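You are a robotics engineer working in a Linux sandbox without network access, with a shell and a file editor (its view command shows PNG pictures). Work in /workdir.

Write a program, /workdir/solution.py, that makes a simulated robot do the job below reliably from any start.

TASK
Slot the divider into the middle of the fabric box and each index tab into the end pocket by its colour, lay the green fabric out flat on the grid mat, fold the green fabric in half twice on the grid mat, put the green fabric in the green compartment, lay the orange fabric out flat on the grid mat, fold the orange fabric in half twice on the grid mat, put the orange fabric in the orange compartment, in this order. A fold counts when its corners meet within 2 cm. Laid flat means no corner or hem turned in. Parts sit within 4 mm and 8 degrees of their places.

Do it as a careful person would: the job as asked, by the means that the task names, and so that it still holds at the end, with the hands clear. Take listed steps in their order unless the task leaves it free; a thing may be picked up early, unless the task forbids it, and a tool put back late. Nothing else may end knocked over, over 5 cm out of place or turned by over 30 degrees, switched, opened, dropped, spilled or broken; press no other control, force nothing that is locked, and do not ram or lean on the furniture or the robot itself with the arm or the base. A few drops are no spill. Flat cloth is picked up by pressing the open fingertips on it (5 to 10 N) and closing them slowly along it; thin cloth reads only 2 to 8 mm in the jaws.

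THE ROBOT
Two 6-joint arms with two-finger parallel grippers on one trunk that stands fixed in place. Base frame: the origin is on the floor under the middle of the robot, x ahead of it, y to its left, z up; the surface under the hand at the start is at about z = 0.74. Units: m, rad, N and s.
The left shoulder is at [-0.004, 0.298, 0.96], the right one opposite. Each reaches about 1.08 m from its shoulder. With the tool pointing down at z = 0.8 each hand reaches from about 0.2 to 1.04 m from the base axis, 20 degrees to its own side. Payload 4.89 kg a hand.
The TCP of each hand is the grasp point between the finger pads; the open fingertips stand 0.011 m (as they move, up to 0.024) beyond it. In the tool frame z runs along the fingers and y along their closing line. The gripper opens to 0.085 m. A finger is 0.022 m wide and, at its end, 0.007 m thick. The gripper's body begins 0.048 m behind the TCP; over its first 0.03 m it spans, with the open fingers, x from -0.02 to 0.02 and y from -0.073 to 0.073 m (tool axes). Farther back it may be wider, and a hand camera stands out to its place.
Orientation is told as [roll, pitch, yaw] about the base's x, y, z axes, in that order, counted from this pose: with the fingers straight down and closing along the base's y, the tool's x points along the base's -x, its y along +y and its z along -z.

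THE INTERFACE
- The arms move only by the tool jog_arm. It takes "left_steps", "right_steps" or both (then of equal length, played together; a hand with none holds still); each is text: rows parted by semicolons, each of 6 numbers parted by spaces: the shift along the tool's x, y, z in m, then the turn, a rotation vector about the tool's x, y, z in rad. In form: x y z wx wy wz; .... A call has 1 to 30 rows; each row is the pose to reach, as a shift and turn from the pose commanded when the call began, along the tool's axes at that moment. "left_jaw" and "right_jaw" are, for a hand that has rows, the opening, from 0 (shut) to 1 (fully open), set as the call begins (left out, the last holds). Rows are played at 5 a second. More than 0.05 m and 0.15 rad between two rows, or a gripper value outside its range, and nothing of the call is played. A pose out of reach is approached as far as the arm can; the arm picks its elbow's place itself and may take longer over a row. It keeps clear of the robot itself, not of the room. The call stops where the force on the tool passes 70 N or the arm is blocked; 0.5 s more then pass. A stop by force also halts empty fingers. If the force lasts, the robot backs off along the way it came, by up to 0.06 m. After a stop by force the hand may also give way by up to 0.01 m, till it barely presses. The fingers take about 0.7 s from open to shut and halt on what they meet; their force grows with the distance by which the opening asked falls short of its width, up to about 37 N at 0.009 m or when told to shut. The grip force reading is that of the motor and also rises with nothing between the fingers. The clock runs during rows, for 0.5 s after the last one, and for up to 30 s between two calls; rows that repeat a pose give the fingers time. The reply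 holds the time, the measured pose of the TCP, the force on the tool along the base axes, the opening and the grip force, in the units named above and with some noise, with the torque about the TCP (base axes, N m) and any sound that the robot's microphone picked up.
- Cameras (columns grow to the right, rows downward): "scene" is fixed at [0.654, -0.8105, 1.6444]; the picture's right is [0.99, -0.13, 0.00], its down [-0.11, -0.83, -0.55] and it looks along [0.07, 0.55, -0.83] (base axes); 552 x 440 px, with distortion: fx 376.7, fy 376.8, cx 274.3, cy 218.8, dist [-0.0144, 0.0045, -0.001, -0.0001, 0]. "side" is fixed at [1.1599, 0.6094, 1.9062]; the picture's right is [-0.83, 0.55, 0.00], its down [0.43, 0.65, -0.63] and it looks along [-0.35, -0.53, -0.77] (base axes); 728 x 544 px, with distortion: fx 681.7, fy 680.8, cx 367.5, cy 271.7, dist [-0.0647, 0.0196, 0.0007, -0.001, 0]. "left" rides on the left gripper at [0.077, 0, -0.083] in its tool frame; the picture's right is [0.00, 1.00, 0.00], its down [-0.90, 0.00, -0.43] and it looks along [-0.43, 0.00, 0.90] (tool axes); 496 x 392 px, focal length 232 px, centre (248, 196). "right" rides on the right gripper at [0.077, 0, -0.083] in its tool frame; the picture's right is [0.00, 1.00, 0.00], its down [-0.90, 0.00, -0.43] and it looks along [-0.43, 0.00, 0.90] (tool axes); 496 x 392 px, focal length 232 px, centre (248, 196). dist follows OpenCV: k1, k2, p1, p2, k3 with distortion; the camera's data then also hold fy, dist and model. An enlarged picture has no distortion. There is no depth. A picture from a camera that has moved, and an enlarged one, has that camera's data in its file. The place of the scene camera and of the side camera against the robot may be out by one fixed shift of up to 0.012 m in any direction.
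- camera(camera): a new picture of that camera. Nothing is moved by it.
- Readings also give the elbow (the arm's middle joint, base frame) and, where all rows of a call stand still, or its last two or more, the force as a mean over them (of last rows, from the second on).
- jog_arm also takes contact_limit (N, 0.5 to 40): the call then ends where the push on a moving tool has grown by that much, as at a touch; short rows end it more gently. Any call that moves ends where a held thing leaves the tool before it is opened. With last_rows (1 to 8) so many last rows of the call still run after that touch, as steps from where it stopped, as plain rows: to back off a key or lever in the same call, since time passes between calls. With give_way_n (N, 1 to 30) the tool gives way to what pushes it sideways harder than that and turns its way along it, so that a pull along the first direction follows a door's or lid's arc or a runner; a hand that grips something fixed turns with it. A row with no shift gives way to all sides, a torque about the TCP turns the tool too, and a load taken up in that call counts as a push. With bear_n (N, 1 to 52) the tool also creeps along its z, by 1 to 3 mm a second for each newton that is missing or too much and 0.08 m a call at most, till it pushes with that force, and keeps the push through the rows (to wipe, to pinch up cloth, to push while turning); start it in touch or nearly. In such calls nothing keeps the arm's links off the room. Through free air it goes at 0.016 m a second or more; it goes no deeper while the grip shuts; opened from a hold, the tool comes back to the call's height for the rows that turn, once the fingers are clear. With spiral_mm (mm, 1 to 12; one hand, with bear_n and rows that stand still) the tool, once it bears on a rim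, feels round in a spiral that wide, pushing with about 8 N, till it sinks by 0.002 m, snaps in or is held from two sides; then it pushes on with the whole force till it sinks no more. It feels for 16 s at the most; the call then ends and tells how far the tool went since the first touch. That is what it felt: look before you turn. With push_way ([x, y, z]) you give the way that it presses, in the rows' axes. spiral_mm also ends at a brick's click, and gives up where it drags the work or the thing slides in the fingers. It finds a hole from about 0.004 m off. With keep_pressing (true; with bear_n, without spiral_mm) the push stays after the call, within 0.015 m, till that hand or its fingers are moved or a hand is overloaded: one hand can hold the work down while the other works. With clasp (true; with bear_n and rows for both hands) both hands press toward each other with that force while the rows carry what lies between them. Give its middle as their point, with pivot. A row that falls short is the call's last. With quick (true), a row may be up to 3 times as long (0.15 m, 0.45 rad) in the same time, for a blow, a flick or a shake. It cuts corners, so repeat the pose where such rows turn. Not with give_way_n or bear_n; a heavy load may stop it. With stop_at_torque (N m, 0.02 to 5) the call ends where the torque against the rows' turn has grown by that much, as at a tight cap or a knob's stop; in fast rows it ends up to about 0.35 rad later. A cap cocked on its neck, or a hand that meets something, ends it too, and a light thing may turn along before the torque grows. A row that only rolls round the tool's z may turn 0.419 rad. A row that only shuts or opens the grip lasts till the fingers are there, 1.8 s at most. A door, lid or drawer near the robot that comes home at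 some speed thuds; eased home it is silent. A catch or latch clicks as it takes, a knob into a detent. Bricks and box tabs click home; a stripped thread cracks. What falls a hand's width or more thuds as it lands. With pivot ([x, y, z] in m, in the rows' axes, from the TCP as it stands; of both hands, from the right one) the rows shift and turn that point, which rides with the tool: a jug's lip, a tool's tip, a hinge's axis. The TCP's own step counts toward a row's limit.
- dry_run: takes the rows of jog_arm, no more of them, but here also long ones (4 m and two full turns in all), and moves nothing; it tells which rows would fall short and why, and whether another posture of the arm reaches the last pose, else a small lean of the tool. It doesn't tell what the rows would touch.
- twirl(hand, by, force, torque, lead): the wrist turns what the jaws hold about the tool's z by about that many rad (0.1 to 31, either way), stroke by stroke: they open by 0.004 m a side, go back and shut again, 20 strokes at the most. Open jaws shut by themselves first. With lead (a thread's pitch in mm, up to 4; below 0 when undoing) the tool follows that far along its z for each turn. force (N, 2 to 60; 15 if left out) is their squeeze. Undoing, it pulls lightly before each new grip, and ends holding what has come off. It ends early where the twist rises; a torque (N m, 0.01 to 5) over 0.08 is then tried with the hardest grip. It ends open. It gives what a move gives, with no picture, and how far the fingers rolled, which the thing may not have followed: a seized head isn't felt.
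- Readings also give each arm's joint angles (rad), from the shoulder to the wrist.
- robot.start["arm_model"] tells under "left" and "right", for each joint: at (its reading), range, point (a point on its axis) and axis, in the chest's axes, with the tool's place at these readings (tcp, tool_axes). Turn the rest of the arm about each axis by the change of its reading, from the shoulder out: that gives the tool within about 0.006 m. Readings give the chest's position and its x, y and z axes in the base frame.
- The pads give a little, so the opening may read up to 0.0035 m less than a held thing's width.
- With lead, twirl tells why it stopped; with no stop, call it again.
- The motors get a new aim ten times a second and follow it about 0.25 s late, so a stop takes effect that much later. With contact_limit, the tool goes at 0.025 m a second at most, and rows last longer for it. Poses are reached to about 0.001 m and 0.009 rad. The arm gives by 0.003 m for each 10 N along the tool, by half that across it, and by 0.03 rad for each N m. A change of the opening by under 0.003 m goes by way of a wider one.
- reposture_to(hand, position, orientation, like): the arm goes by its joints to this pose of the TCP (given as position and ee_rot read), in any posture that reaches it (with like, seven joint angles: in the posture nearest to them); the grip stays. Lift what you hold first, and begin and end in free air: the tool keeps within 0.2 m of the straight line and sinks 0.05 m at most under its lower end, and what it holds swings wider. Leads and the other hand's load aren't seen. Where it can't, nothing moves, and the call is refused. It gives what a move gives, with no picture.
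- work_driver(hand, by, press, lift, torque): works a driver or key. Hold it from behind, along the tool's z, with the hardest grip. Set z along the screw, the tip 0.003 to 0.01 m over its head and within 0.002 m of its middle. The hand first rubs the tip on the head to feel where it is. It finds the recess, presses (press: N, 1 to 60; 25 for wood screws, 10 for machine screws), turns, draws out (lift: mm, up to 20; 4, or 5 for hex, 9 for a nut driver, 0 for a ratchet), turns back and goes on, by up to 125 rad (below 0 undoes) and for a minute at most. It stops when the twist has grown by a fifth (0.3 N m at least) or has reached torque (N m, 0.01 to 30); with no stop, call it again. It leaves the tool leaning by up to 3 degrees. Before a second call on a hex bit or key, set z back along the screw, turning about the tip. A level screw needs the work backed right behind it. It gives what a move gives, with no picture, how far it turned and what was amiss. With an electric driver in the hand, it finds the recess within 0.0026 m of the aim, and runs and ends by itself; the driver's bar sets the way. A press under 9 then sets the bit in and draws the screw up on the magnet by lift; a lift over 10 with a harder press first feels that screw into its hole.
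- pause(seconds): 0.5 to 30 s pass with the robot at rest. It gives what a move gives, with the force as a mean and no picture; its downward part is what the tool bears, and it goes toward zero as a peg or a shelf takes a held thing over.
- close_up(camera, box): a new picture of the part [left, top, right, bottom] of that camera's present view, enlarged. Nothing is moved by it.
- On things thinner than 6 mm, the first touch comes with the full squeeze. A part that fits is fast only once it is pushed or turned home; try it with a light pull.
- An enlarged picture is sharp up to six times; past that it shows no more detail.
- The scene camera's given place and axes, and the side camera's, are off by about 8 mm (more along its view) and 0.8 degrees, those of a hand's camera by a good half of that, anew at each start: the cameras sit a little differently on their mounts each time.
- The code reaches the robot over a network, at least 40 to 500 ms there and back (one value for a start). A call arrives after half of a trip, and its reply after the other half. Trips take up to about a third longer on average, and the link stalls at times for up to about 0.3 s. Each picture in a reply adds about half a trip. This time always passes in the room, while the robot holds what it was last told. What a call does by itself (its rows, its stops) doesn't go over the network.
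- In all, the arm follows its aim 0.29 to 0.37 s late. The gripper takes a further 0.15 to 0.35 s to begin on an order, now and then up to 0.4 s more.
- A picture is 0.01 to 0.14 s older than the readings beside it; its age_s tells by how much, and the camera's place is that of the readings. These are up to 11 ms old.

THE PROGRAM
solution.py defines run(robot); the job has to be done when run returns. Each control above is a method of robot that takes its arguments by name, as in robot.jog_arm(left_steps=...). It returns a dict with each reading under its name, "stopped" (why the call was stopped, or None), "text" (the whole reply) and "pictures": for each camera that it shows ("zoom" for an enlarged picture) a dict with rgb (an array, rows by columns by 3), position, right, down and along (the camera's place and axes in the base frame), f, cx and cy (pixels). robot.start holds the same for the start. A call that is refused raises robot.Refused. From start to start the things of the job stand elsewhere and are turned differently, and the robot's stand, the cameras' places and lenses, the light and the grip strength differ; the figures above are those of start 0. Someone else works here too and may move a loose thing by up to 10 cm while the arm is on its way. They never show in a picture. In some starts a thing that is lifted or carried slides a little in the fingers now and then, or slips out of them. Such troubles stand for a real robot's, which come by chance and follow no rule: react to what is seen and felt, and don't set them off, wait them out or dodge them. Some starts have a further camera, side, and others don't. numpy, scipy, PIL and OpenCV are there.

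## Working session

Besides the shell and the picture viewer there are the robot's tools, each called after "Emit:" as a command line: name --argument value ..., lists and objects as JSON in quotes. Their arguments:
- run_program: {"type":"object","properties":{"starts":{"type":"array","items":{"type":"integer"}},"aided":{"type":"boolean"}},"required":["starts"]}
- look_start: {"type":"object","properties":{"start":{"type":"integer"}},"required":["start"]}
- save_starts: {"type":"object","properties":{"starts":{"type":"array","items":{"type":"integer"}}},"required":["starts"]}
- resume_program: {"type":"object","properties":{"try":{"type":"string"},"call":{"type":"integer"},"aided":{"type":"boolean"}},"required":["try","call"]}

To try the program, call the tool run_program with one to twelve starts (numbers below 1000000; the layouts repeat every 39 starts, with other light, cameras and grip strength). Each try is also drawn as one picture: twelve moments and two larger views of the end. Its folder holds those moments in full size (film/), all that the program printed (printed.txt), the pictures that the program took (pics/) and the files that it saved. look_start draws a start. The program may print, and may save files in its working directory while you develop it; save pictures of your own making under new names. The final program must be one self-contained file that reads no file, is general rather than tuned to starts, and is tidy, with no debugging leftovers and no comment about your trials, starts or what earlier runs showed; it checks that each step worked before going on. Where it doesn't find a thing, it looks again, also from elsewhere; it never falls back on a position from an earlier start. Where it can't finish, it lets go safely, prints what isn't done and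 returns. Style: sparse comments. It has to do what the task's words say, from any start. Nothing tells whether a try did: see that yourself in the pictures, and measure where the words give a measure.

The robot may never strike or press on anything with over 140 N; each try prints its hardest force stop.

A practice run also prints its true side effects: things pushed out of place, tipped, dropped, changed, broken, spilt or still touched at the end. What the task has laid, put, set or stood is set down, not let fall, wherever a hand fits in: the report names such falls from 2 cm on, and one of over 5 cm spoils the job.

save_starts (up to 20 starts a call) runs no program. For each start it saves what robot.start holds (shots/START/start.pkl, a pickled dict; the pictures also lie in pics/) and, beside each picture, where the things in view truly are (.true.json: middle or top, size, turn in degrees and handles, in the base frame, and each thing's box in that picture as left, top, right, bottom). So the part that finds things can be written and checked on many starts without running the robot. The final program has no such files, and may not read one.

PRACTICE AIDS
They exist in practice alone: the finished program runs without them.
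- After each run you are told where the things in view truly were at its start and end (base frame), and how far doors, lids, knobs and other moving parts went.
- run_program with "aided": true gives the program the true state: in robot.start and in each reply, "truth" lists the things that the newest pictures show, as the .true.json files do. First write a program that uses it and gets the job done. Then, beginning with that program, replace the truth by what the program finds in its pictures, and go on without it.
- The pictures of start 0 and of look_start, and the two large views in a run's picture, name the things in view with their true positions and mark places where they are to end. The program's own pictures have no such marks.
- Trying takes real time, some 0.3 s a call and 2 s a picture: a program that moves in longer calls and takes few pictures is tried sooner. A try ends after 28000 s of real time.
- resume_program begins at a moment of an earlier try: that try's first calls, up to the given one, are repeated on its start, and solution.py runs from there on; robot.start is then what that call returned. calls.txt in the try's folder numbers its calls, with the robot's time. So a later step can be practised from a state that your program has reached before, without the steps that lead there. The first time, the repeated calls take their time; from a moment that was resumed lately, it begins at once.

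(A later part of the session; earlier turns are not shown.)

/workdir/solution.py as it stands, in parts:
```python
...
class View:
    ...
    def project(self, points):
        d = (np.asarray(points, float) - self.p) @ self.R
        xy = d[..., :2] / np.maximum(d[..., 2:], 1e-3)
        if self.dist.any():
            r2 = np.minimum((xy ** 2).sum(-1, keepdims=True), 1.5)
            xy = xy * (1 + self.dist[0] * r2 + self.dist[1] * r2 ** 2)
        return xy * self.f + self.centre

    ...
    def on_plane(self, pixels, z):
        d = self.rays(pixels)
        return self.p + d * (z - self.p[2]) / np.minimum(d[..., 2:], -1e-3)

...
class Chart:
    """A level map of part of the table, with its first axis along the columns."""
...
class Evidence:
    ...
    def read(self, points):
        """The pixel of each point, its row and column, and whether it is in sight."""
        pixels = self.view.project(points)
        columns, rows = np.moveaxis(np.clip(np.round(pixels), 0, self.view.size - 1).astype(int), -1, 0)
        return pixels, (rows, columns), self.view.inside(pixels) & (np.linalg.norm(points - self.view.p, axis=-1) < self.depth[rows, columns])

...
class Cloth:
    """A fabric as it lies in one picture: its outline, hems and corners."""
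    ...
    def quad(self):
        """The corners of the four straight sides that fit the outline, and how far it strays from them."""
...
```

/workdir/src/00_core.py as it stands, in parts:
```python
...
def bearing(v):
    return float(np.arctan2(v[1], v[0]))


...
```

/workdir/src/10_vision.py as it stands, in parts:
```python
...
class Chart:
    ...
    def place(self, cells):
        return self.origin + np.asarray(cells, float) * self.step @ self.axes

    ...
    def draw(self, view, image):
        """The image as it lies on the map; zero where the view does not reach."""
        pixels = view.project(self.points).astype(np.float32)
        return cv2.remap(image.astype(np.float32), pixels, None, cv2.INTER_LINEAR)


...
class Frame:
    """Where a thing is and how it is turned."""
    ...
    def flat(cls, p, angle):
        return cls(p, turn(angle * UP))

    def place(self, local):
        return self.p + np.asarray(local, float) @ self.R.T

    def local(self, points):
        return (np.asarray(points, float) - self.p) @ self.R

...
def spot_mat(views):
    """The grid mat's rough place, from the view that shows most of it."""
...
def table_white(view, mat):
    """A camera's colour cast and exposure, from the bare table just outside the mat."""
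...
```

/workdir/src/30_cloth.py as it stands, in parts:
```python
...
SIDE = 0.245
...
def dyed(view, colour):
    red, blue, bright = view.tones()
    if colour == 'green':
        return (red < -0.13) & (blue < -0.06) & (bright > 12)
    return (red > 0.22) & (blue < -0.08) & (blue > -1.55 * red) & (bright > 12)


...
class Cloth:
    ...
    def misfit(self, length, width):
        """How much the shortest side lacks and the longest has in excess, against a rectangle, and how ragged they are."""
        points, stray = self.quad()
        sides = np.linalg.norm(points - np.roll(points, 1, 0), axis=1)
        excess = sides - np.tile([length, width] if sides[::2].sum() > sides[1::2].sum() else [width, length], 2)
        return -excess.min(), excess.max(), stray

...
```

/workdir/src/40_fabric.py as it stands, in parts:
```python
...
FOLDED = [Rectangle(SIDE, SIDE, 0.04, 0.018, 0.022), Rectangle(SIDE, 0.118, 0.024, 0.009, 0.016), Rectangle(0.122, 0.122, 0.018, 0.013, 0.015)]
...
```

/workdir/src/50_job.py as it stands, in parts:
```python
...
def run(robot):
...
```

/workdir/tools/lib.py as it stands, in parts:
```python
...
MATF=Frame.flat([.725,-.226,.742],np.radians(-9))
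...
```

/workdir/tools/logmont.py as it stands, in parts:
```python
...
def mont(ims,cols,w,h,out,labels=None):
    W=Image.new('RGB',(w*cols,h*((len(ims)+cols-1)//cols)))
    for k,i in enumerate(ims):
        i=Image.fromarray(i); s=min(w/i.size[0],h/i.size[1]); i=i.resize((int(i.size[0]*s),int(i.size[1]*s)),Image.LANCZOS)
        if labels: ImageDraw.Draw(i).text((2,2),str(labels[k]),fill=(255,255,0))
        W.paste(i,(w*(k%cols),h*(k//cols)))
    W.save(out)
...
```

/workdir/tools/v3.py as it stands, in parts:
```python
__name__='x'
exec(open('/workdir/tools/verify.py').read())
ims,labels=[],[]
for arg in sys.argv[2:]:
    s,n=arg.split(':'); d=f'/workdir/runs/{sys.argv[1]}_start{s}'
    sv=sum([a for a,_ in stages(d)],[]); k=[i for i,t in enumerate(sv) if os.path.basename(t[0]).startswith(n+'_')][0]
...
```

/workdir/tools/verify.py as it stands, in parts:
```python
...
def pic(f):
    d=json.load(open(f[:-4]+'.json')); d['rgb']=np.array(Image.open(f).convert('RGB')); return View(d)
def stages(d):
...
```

View /workdir/view/a.png

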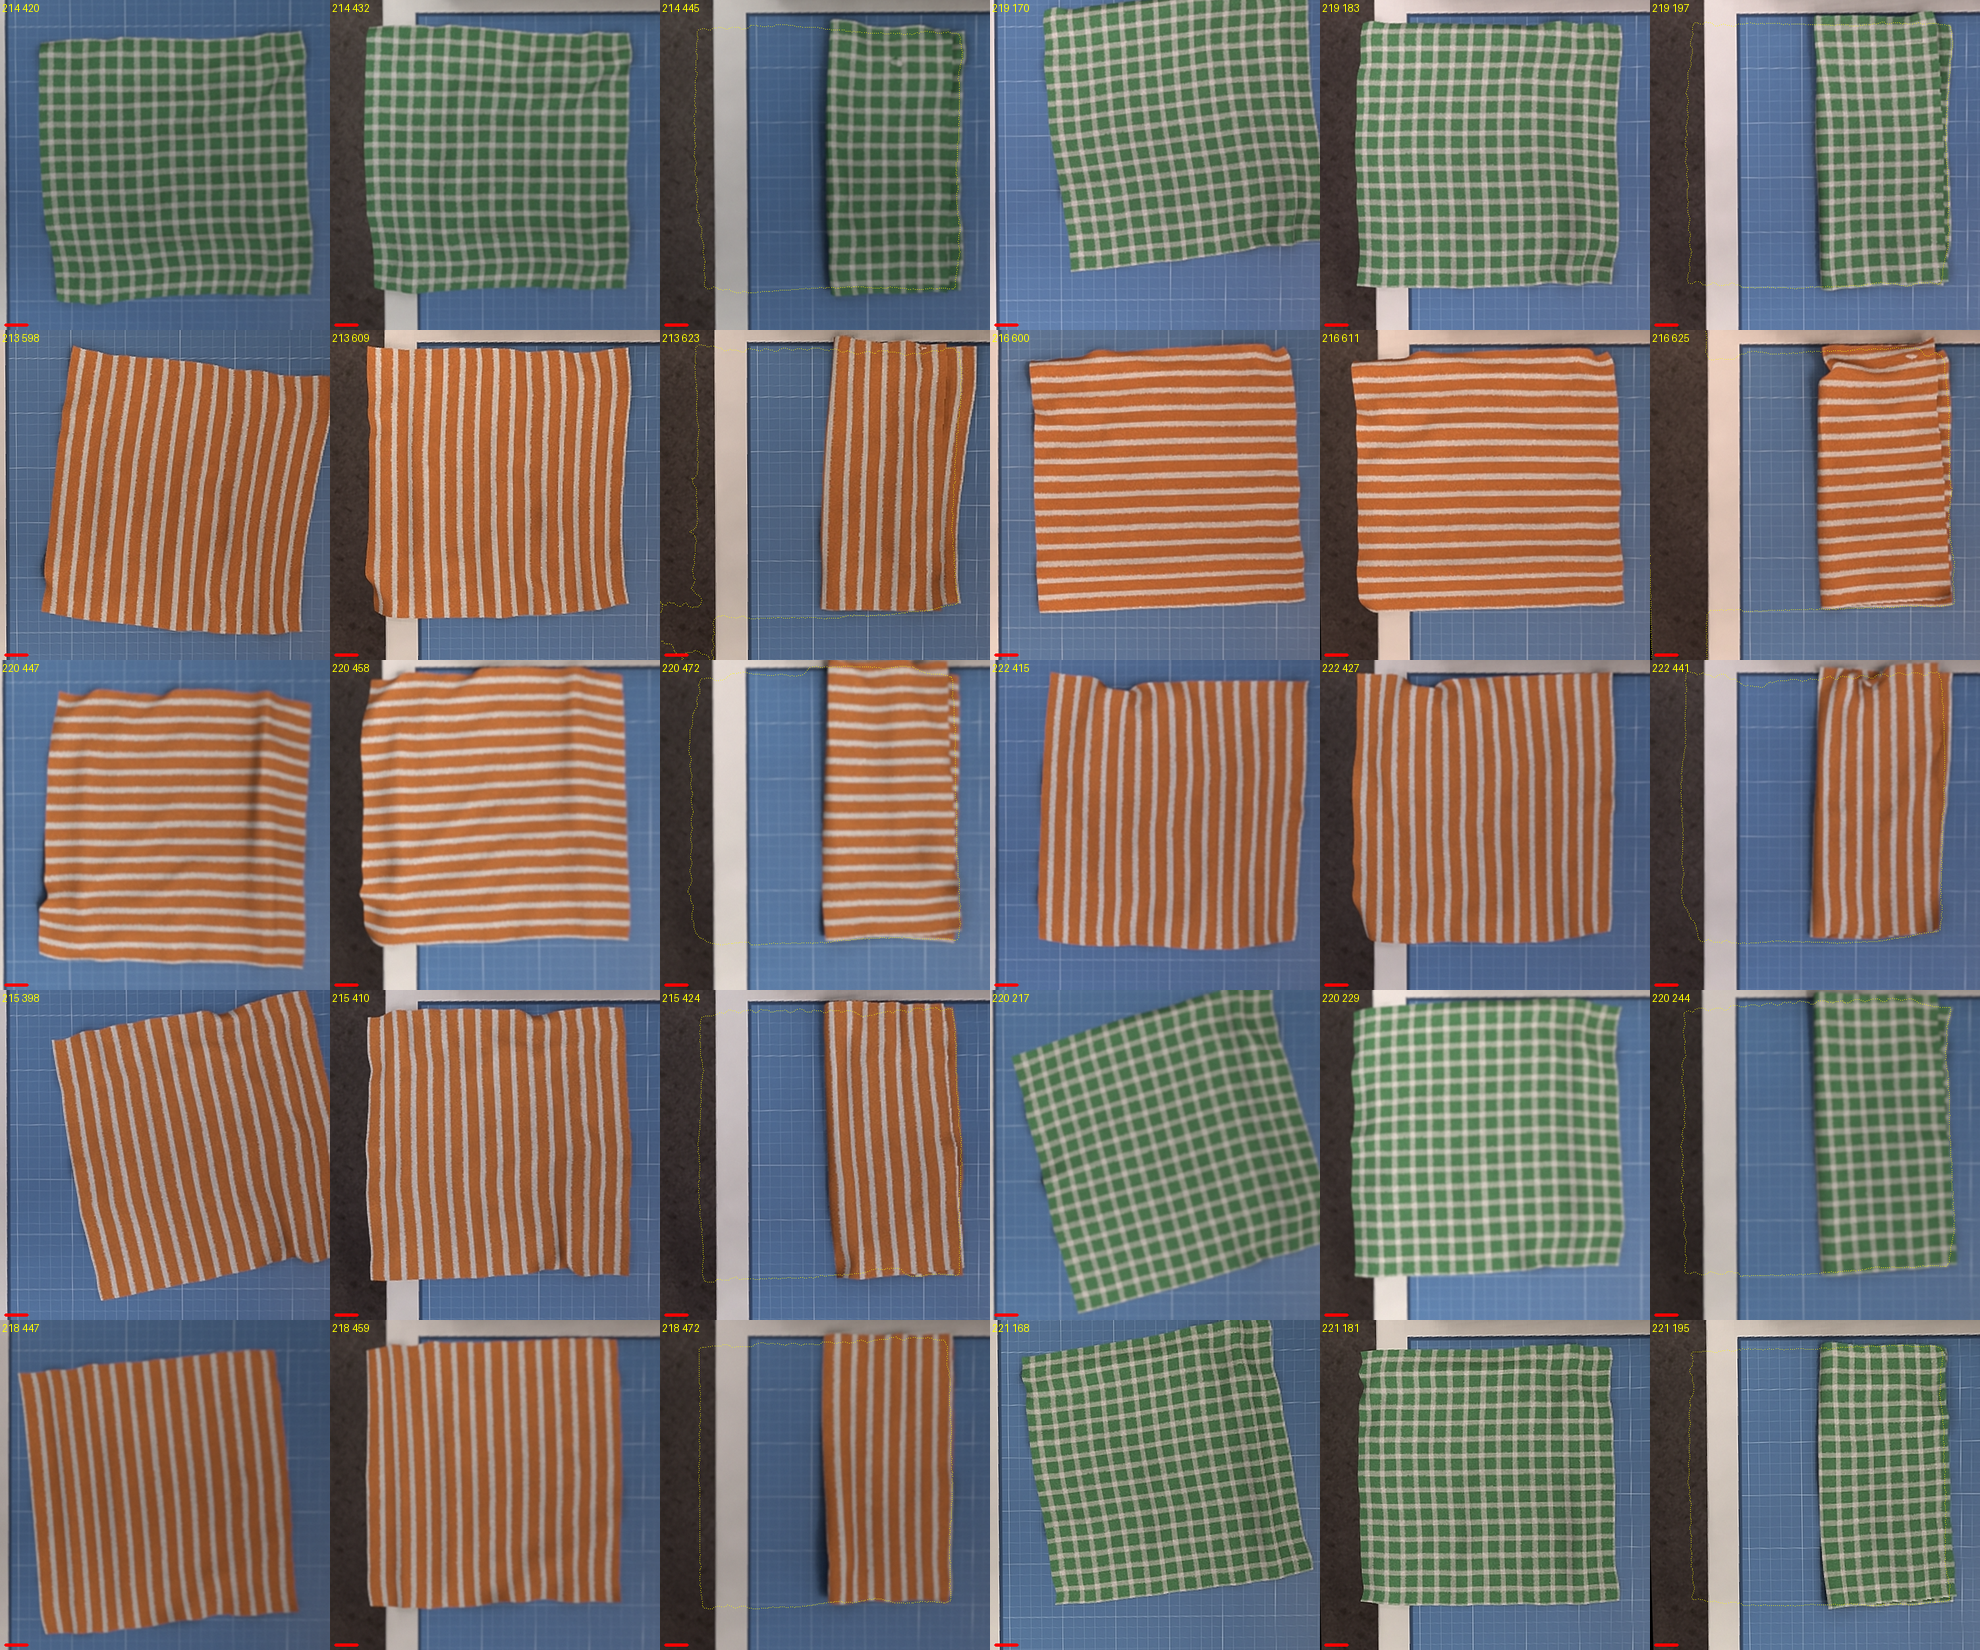

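```bash
cd /workdir && cat > tools/v4.py <<'EOF'
__name__='x'
exec(open('/workdir/tools/verify.py').read())
ims,labels=[],[]
def crop(v,c,ang,half=.04):
    ch=Chart(c,(half,half),.00025,ang)
    im=cv2.remap(v.rgb,v.project(ch.points).astype(np.float32),None,cv2.INTER_CUBIC)[::-1].copy()
    im=np.clip(im*(215./np.percentile(im,99)),0,255).astype(np.uint8)
    cv2.line(im,(8,im.shape[0]-8),(88,im.shape[0]-8),(255,0,0),3); return im
for arg in sys.argv[2:]:
    s,k=arg[:-1],'go'.index(arg[-1]); sv,after=stages(f'/workdir/runs/{sys.argv[1]}_start{s}')[k]
    for t in sv[-2:-1]:
        v=pic(t[0]); c=Cloth(v,('green','orange')[k],v.on_plane(v.size/2.,.746)); q=c.quad()[0]; p=max(q,key=lambda p:p@(MATF.R[:,0]+MATF.R[:,1]))
        p=p+.2*(q.mean(0)-p)
        for f in t[:1]+t[2:]: ims.append(crop(pic(f),p,np.radians(-9))); labels.append(arg+' '+os.path.basename(f)[:-9])
    v=pic(after[0]); c=v.on_plane(v.size/2.,.752)+MATF.R@[.042,-.045,0]
    ims.append(crop(v,c,np.radians(-99))); labels.append(arg+' stowed')
mont(ims,6,320,320,'/workdir/view/a.png',labels)
EOF
python tools/v4.py 033 221g 216o 217o 220o 220g 215o 214g 219g; for r in 026 027 028 029 030 031 032; do echo $r $(ls -d runs/${r}_* | wc -l) $(cat runs/${r}_*/notes.txt 2>/dev/null | grep -c FOLD1) $(cat runs/${r}_*/notes.txt 2>/dev/null | grep -c clamped) $(grep -h -o "\[('left', 1, 0.09.*" $(ls -d runs/${r}_* | head -1)/solution.py); done; cat body.py
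```

```text
026 12 22 0
027 12 0 0
028 12 29 0
029 12 30 0
030 12 16 22 [('left', 1, 0.09), ('right', -1, -0.09)]:
031 12 131 44 [('left', 1, 0.09, 0.005), ('right', -1, -0.09, 0.005)]:
032 12 24 36 [('left', 1, 0.09, 0.005), ('right', -1, -0.09, 0.005)]:

_run=run
def run(robot):
    CAP[0]=1300
    try: _run(robot); note('END')
    except Exception: note(traceback.format_exc())
    savelog()
/workdir/tools/v4.py:7: RuntimeWarning: divide by zero encountered in scalar divide
  im=np.clip(im*(215./np.percentile(im,99)),0,255).astype(np.uint8)
/workdir/tools/v4.py:7: RuntimeWarning: invalid value encountered in multiply
  im=np.clip(im*(215./np.percentile(im,99)),0,255).astype(np.uint8)
/workdir/tools/v4.py:7: RuntimeWarning: invalid value encountered in cast
  im=np.clip(im*(215./np.percentile(im,99)),0,255).astype(np.uint8)
```

View /workdir/view/a.png

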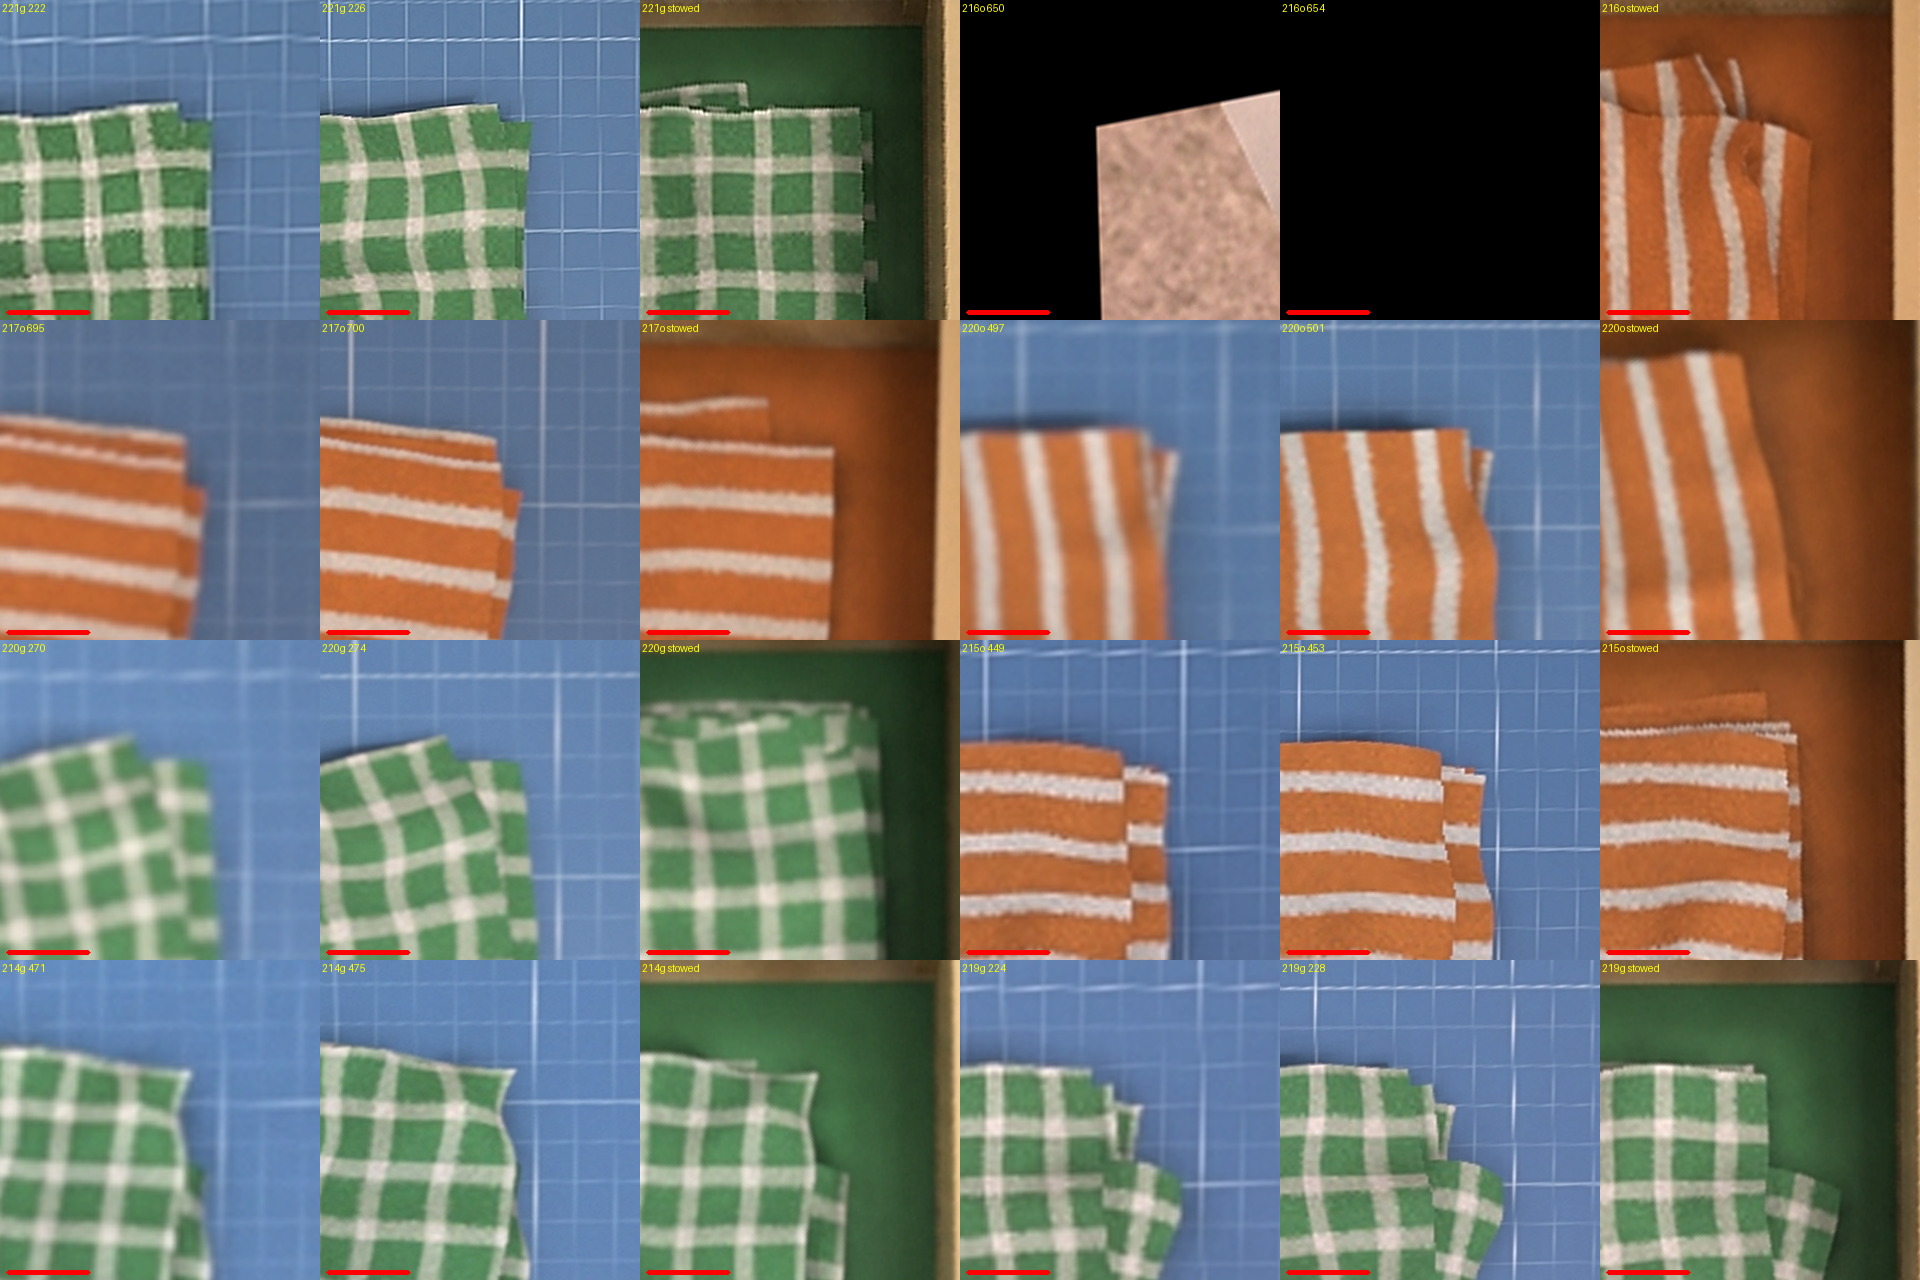

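```bash
cd /workdir && cat > tools/gather.py <<'EOF'
__name__='x'
exec(open('/workdir/tools/verify.py').read())
from multiprocessing import Pool
def setup(d):
    fs=sorted(glob.glob(d+'/pics/*_right.png'),key=lambda f:int(os.path.basename(f).split('_')[0]))[1:5]
    vs=[pic(f) for f in fs]; mat=spot_mat(vs[:1]); mat.p[2]=0.742
    w=table_white(vs[0],mat)
    return mat,w
def surveys(d):
    fs=sorted(glob.glob(d+'/pics/*.png'),key=lambda f:(int(os.path.basename(f).split('_')[0]),f))
    num=[int(os.path.basename(f).split('_')[0]) for f in fs]; kind=[f.split('_')[-1][:-4] for f in fs]
    j=0; out=[]
    while j+3<=len(fs):
        if kind[j:j+3]==['zoom']*3 and num[j+2]-num[j]<=7 and min(np.diff(num[j:j+3]))>1 and json.load(open(fs[j][:-4]+'.json'))['position'][2]>1.12: out.append(fs[j:j+3]); j+=3
        else: j+=1
    return out
def one(d):
    out=[]
    try: mat,w=setup(d)
    except Exception as e: print(d,e); return out
    for t in surveys(d):
        v=pic(t[0]); v.white=w; near=v.on_plane(v.size/2.,.744); ch=Chart(near,(.12,.12),.003)
        col=max(('green','orange'),key=lambda x:ch.draw(v,dyed(v,x)).sum())
        try: c=Cloth(v,col,near); c.quad()
        except Exception as e: continue
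        kind=[k for k in range(3) if max(c.misfit(*FOLDED[k][:2]))<(.04,.025,.025)[k]]
        k=Cloth.__new__(Cloth); k.edge,k.seen,k.area,k.middle=c.edge,c.seen,c.area,c.middle
        out.append(dict(d=d,files=t,col=col,kind=kind[0] if kind else None,cloth=k.__dict__,white=w,mat=mat.pose,near=near))
    return out
def load(runs):
    out=[]
    for r in runs:
        for e in pickle.load(open(f'/tmp/gather_{r}.pkl','rb')):
            k=Cloth.__new__(Cloth); k.__dict__.update(e['cloth']); e['cloth']=k; e['mat']=Frame(*e['mat'])
            e['name']=e['d'].split('start')[-1]+e['col'][0]+' '+os.path.basename(e['files'][0])[:-9]; out.append(e)
    return out
def crop(f,c,ang,half=(.04,.04),step=.00025):
    v=pic(f); ch=Chart(c,half,step,ang)
    im=cv2.remap(v.rgb,v.project(ch.points).astype(np.float32),None,cv2.INTER_CUBIC)[::-1].copy()
    im=np.clip(im*(215./max(np.percentile(im,99),1)),0,255).astype(np.uint8)
    cv2.line(im,(8,im.shape[0]-8),(8+int(.02/step),im.shape[0]-8),(255,0,0),3); return im
EOF
cat > tools/g1.py <<'EOF'
exec(open('/workdir/tools/gather.py').read())
import subprocess
if sys.argv[1]=='one':
    pickle.dump(one(sys.argv[2]),open('/tmp/g_'+os.path.basename(sys.argv[2])+'.pkl','wb'))
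else:
    for r in sys.argv[1:]:
        ds=sorted(glob.glob(f'/workdir/runs/{r}_*'))
        subprocess.run('xargs -P 6 -n 1 python /workdir/tools/g1.py one',input='\n'.join(ds).encode(),shell=True,env=dict(os.environ,OMP_NUM_THREADS='1',OPENBLAS_NUM_THREADS='1'))
        pickle.dump(sum([pickle.load(open('/tmp/g_'+os.path.basename(d)+'.pkl','rb')) for d in ds],[]),open(f'/tmp/gather_{r}.pkl','wb'))
EOF
nproc; time python tools/g1.py 031 032 033
```

```text
2
/workdir/runs/032_start140 'NoneType' object has no attribute 'p'
real	1m7.143s
user	2m5.532s
sys	0m4.446s
```

```bash
cd /workdir && cat > tools/g2.py <<'EOF'
exec(open('/workdir/tools/gather.py').read())
E=load(sys.argv[2:]); ims,labels=[],[]
def frame(e):
    q=e['cloth'].quad()[0]; a=max((q[1]-q[0]+q[2]-q[3],q[2]-q[1]+q[3]-q[0]),key=norm); a=a*np.sign(a@(e['mat'].R[:,0]-e['mat'].R[:,1]))
    return Frame.flat(q.mean(0),bearing(a))
def widths(e):
    l=frame(e).local(e['cloth'].edge)
    return [np.ptp(l[m,1])*1000 for m in (l[:,0]<-.09,np.abs(l[:,0])<.015,l[:,0]>.09)]
rows=[]
for a,b,c in zip(E,E[1:],E[2:]):
    if a['kind']==0 and b['kind']==1 and c['kind']==1 and a['d']==c['d'] and abs(frame(c).R[:,0]@c['mat'].R[:,0])>.9 and c['mat'].local(c['cloth'].middle)[0]<-.05: rows.append((a,b,c))
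rows.sort(key=lambda r:-widths(r[2])[0])
print(len(rows))
for a,b,c in rows:
    print(c['name'],np.round(widths(b)),np.round(widths(c)),(np.array(c['cloth'].misfit(SIDE,.118))*1000).round())
    for e in (b,c):
        f=frame(e); ims.append(crop(e['files'][0],f.place([-.1 if sys.argv[1]=='near' else .1,.042,0]),bearing(f.R[:,0]),(.035,.028),.0004)); labels.append(e['name']+' %.0f %.0f'%(widths(e)[0 if sys.argv[1]=='near' else 2],1000*e['cloth'].misfit(SIDE,.118)[2]))
mont(ims,12,165,132,'/workdir/view/a.png',labels)
EOF
python tools/g2.py near 031 032 033
```

```text
60
220o 483 [121. 123. 126.] [132. 123. 127.] [-3.  8. 11.]
219g 210 [126. 121. 118.] [130. 120. 120.] [ 4.  6. 12.]
214g 457 [126. 123. 122.] [129. 121. 123.] [8. 5. 6.]
210o 485 [125. 124. 121.] [126. 123. 122.] [4. 5. 3.]
200g 607 [125. 123. 124.] [126. 120. 125.] [0. 3. 5.]
213o 442 [125. 120. 124.] [126. 120. 123.] [ 3.  6. 17.]
147g 202 [125. 124. 124.] [125. 124. 125.] [-2.  8.  6.]
214o 653 [122. 122. 122.] [125. 123. 122.] [2. 4. 4.]
220g 256 [126. 123. 124.] [124. 123. 125.] [-2. 11.  4.]
207o 477 [121. 120. 121.] [124. 119. 122.] [9. 3. 7.]
211g 229 [125. 126. 126.] [123. 125. 124.] [-6.  7.  4.]
215o 435 [121. 123. 118.] [123. 121. 118.] [-1.  6.  6.]
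218o 484 [119. 119. 113.] [123. 118. 116.] [6. 2. 5.]
213o 833 [121. 124. 122.] [123. 122. 122.] [5. 3. 3.]
204o 436 [123. 122. 123.] [123. 122. 124.] [5. 5. 7.]
209g 212 [127. 124. 124.] [123. 123. 124.] [-1.  5.  3.]
202g 210 [127. 123. 120.] [123. 122. 120.] [2. 6. 4.]
219o 405 [121. 122. 122.] [122. 121. 121.] [10.  3.  8.]
201g 680 [122. 122. 120.] [122. 120. 120.] [9. 3. 4.]
200g 322 [124. 124. 123.] [122. 123. 122.] [7. 5. 5.]
203o 679 [119. 121. 116.] [122. 122. 118.] [4. 6. 8.]
210g 235 [123. 122. 122.] [122. 121. 121.] [ 1.  5. 10.]
204g 221 [123. 122. 122.] [122. 121. 124.] [-0.  6.  9.]
205o 572 [122. 121. 123.] [122. 120. 123.] [14.  3.  5.]
213g 222 [124. 119. 122.] [121. 118. 123.] [7. 2. 5.]
222o 593 [122. 122. 121.] [121. 121. 123.] [6. 3. 3.]
150g 192 [123. 119. 122.] [121. 119. 121.] [3. 4. 6.]
223o 448 [119. 117. 122.] [121. 117. 121.] [ 8. -0.  4.]
207g 242 [119. 119. 118.] [121. 119. 118.] [9. 4. 5.]
143g 189 [125. 124. 126.] [121. 122. 126.] [-1.  6.  3.]
201o 844 [118. 120. 121.] [121. 119. 120.] [4. 3. 4.]
142g 200 [119. 120. 117.] [121. 119. 117.] [8. 4. 5.]
208g 280 [121. 120. 118.] [120. 120. 119.] [4. 1. 5.]
209o 446 [123. 121. 122.] [120. 121. 122.] [-1.  3.  6.]
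218g 332 [120. 119. 114.] [120. 118. 114.] [12.  3.  5.]
144g 173 [122. 123. 122.] [120. 121. 122.] [4. 3. 3.]
215g 242 [122. 120. 121.] [120. 119. 123.] [4. 4. 3.]
141g 180 [121. 121. 120.] [119. 121. 120.] [7. 3. 7.]
223g 275 [121. 119. 119.] [119. 118. 119.] [10.  1.  4.]
203g 242 [121. 119. 119.] [119. 118. 120.] [4. 0. 5.]
206g 228 [118. 119. 122.] [119. 118. 122.] [6. 2. 4.]
216o 636 [116. 122. 120.] [119. 121. 120.] [10.  2. 10.]
222o 452 [123. 121. 117.] [119. 121. 119.] [ 4.  7. 11.]
205g 267 [121. 120. 121.] [119. 121. 122.] [7. 3. 5.]
217o 682 [120. 121. 120.] [119. 121. 121.] [10.  4.  8.]
217g 293 [121. 120. 120.] [118. 120. 120.] [6. 2. 5.]
222g 241 [120. 121. 122.] [118. 119. 122.] [10.  4.  3.]
211o 651 [120. 119. 123.] [118. 120. 122.] [4. 8. 7.]
216g 399 [116. 121. 123.] [118. 120. 121.] [12.  1.  5.]
202o 431 [123. 126. 122.] [118. 124. 122.] [-3.  6.  5.]
145g 196 [118. 118. 122.] [117. 118. 121.] [12.  3.  6.]
149g 174 [117. 118. 117.] [117. 117. 118.] [7. 1. 6.]
151g 172 [118. 120. 121.] [116. 119. 119.] [12.  0.  6.]
212g 257 [118. 118. 118.] [116. 117. 119.] [ 9. -0.  3.]
146g 135 [115. 120. 122.] [116. 121. 121.] [6. 3. 5.]
221o 397 [118. 115. 114.] [116. 115. 112.] [13. -3.  4.]
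206o 397 [119. 120. 116.] [115. 120. 116.] [11.  1.  4.]
148g 137 [117. 117. 117.] [115. 116. 116.] [ 8. -1.  4.]
212o 419 [119. 119. 117.] [115. 119. 118.] [10.  0.  5.]
221g 208 [116. 120. 119.] [114. 118. 119.] [12.  1.  3.]
```

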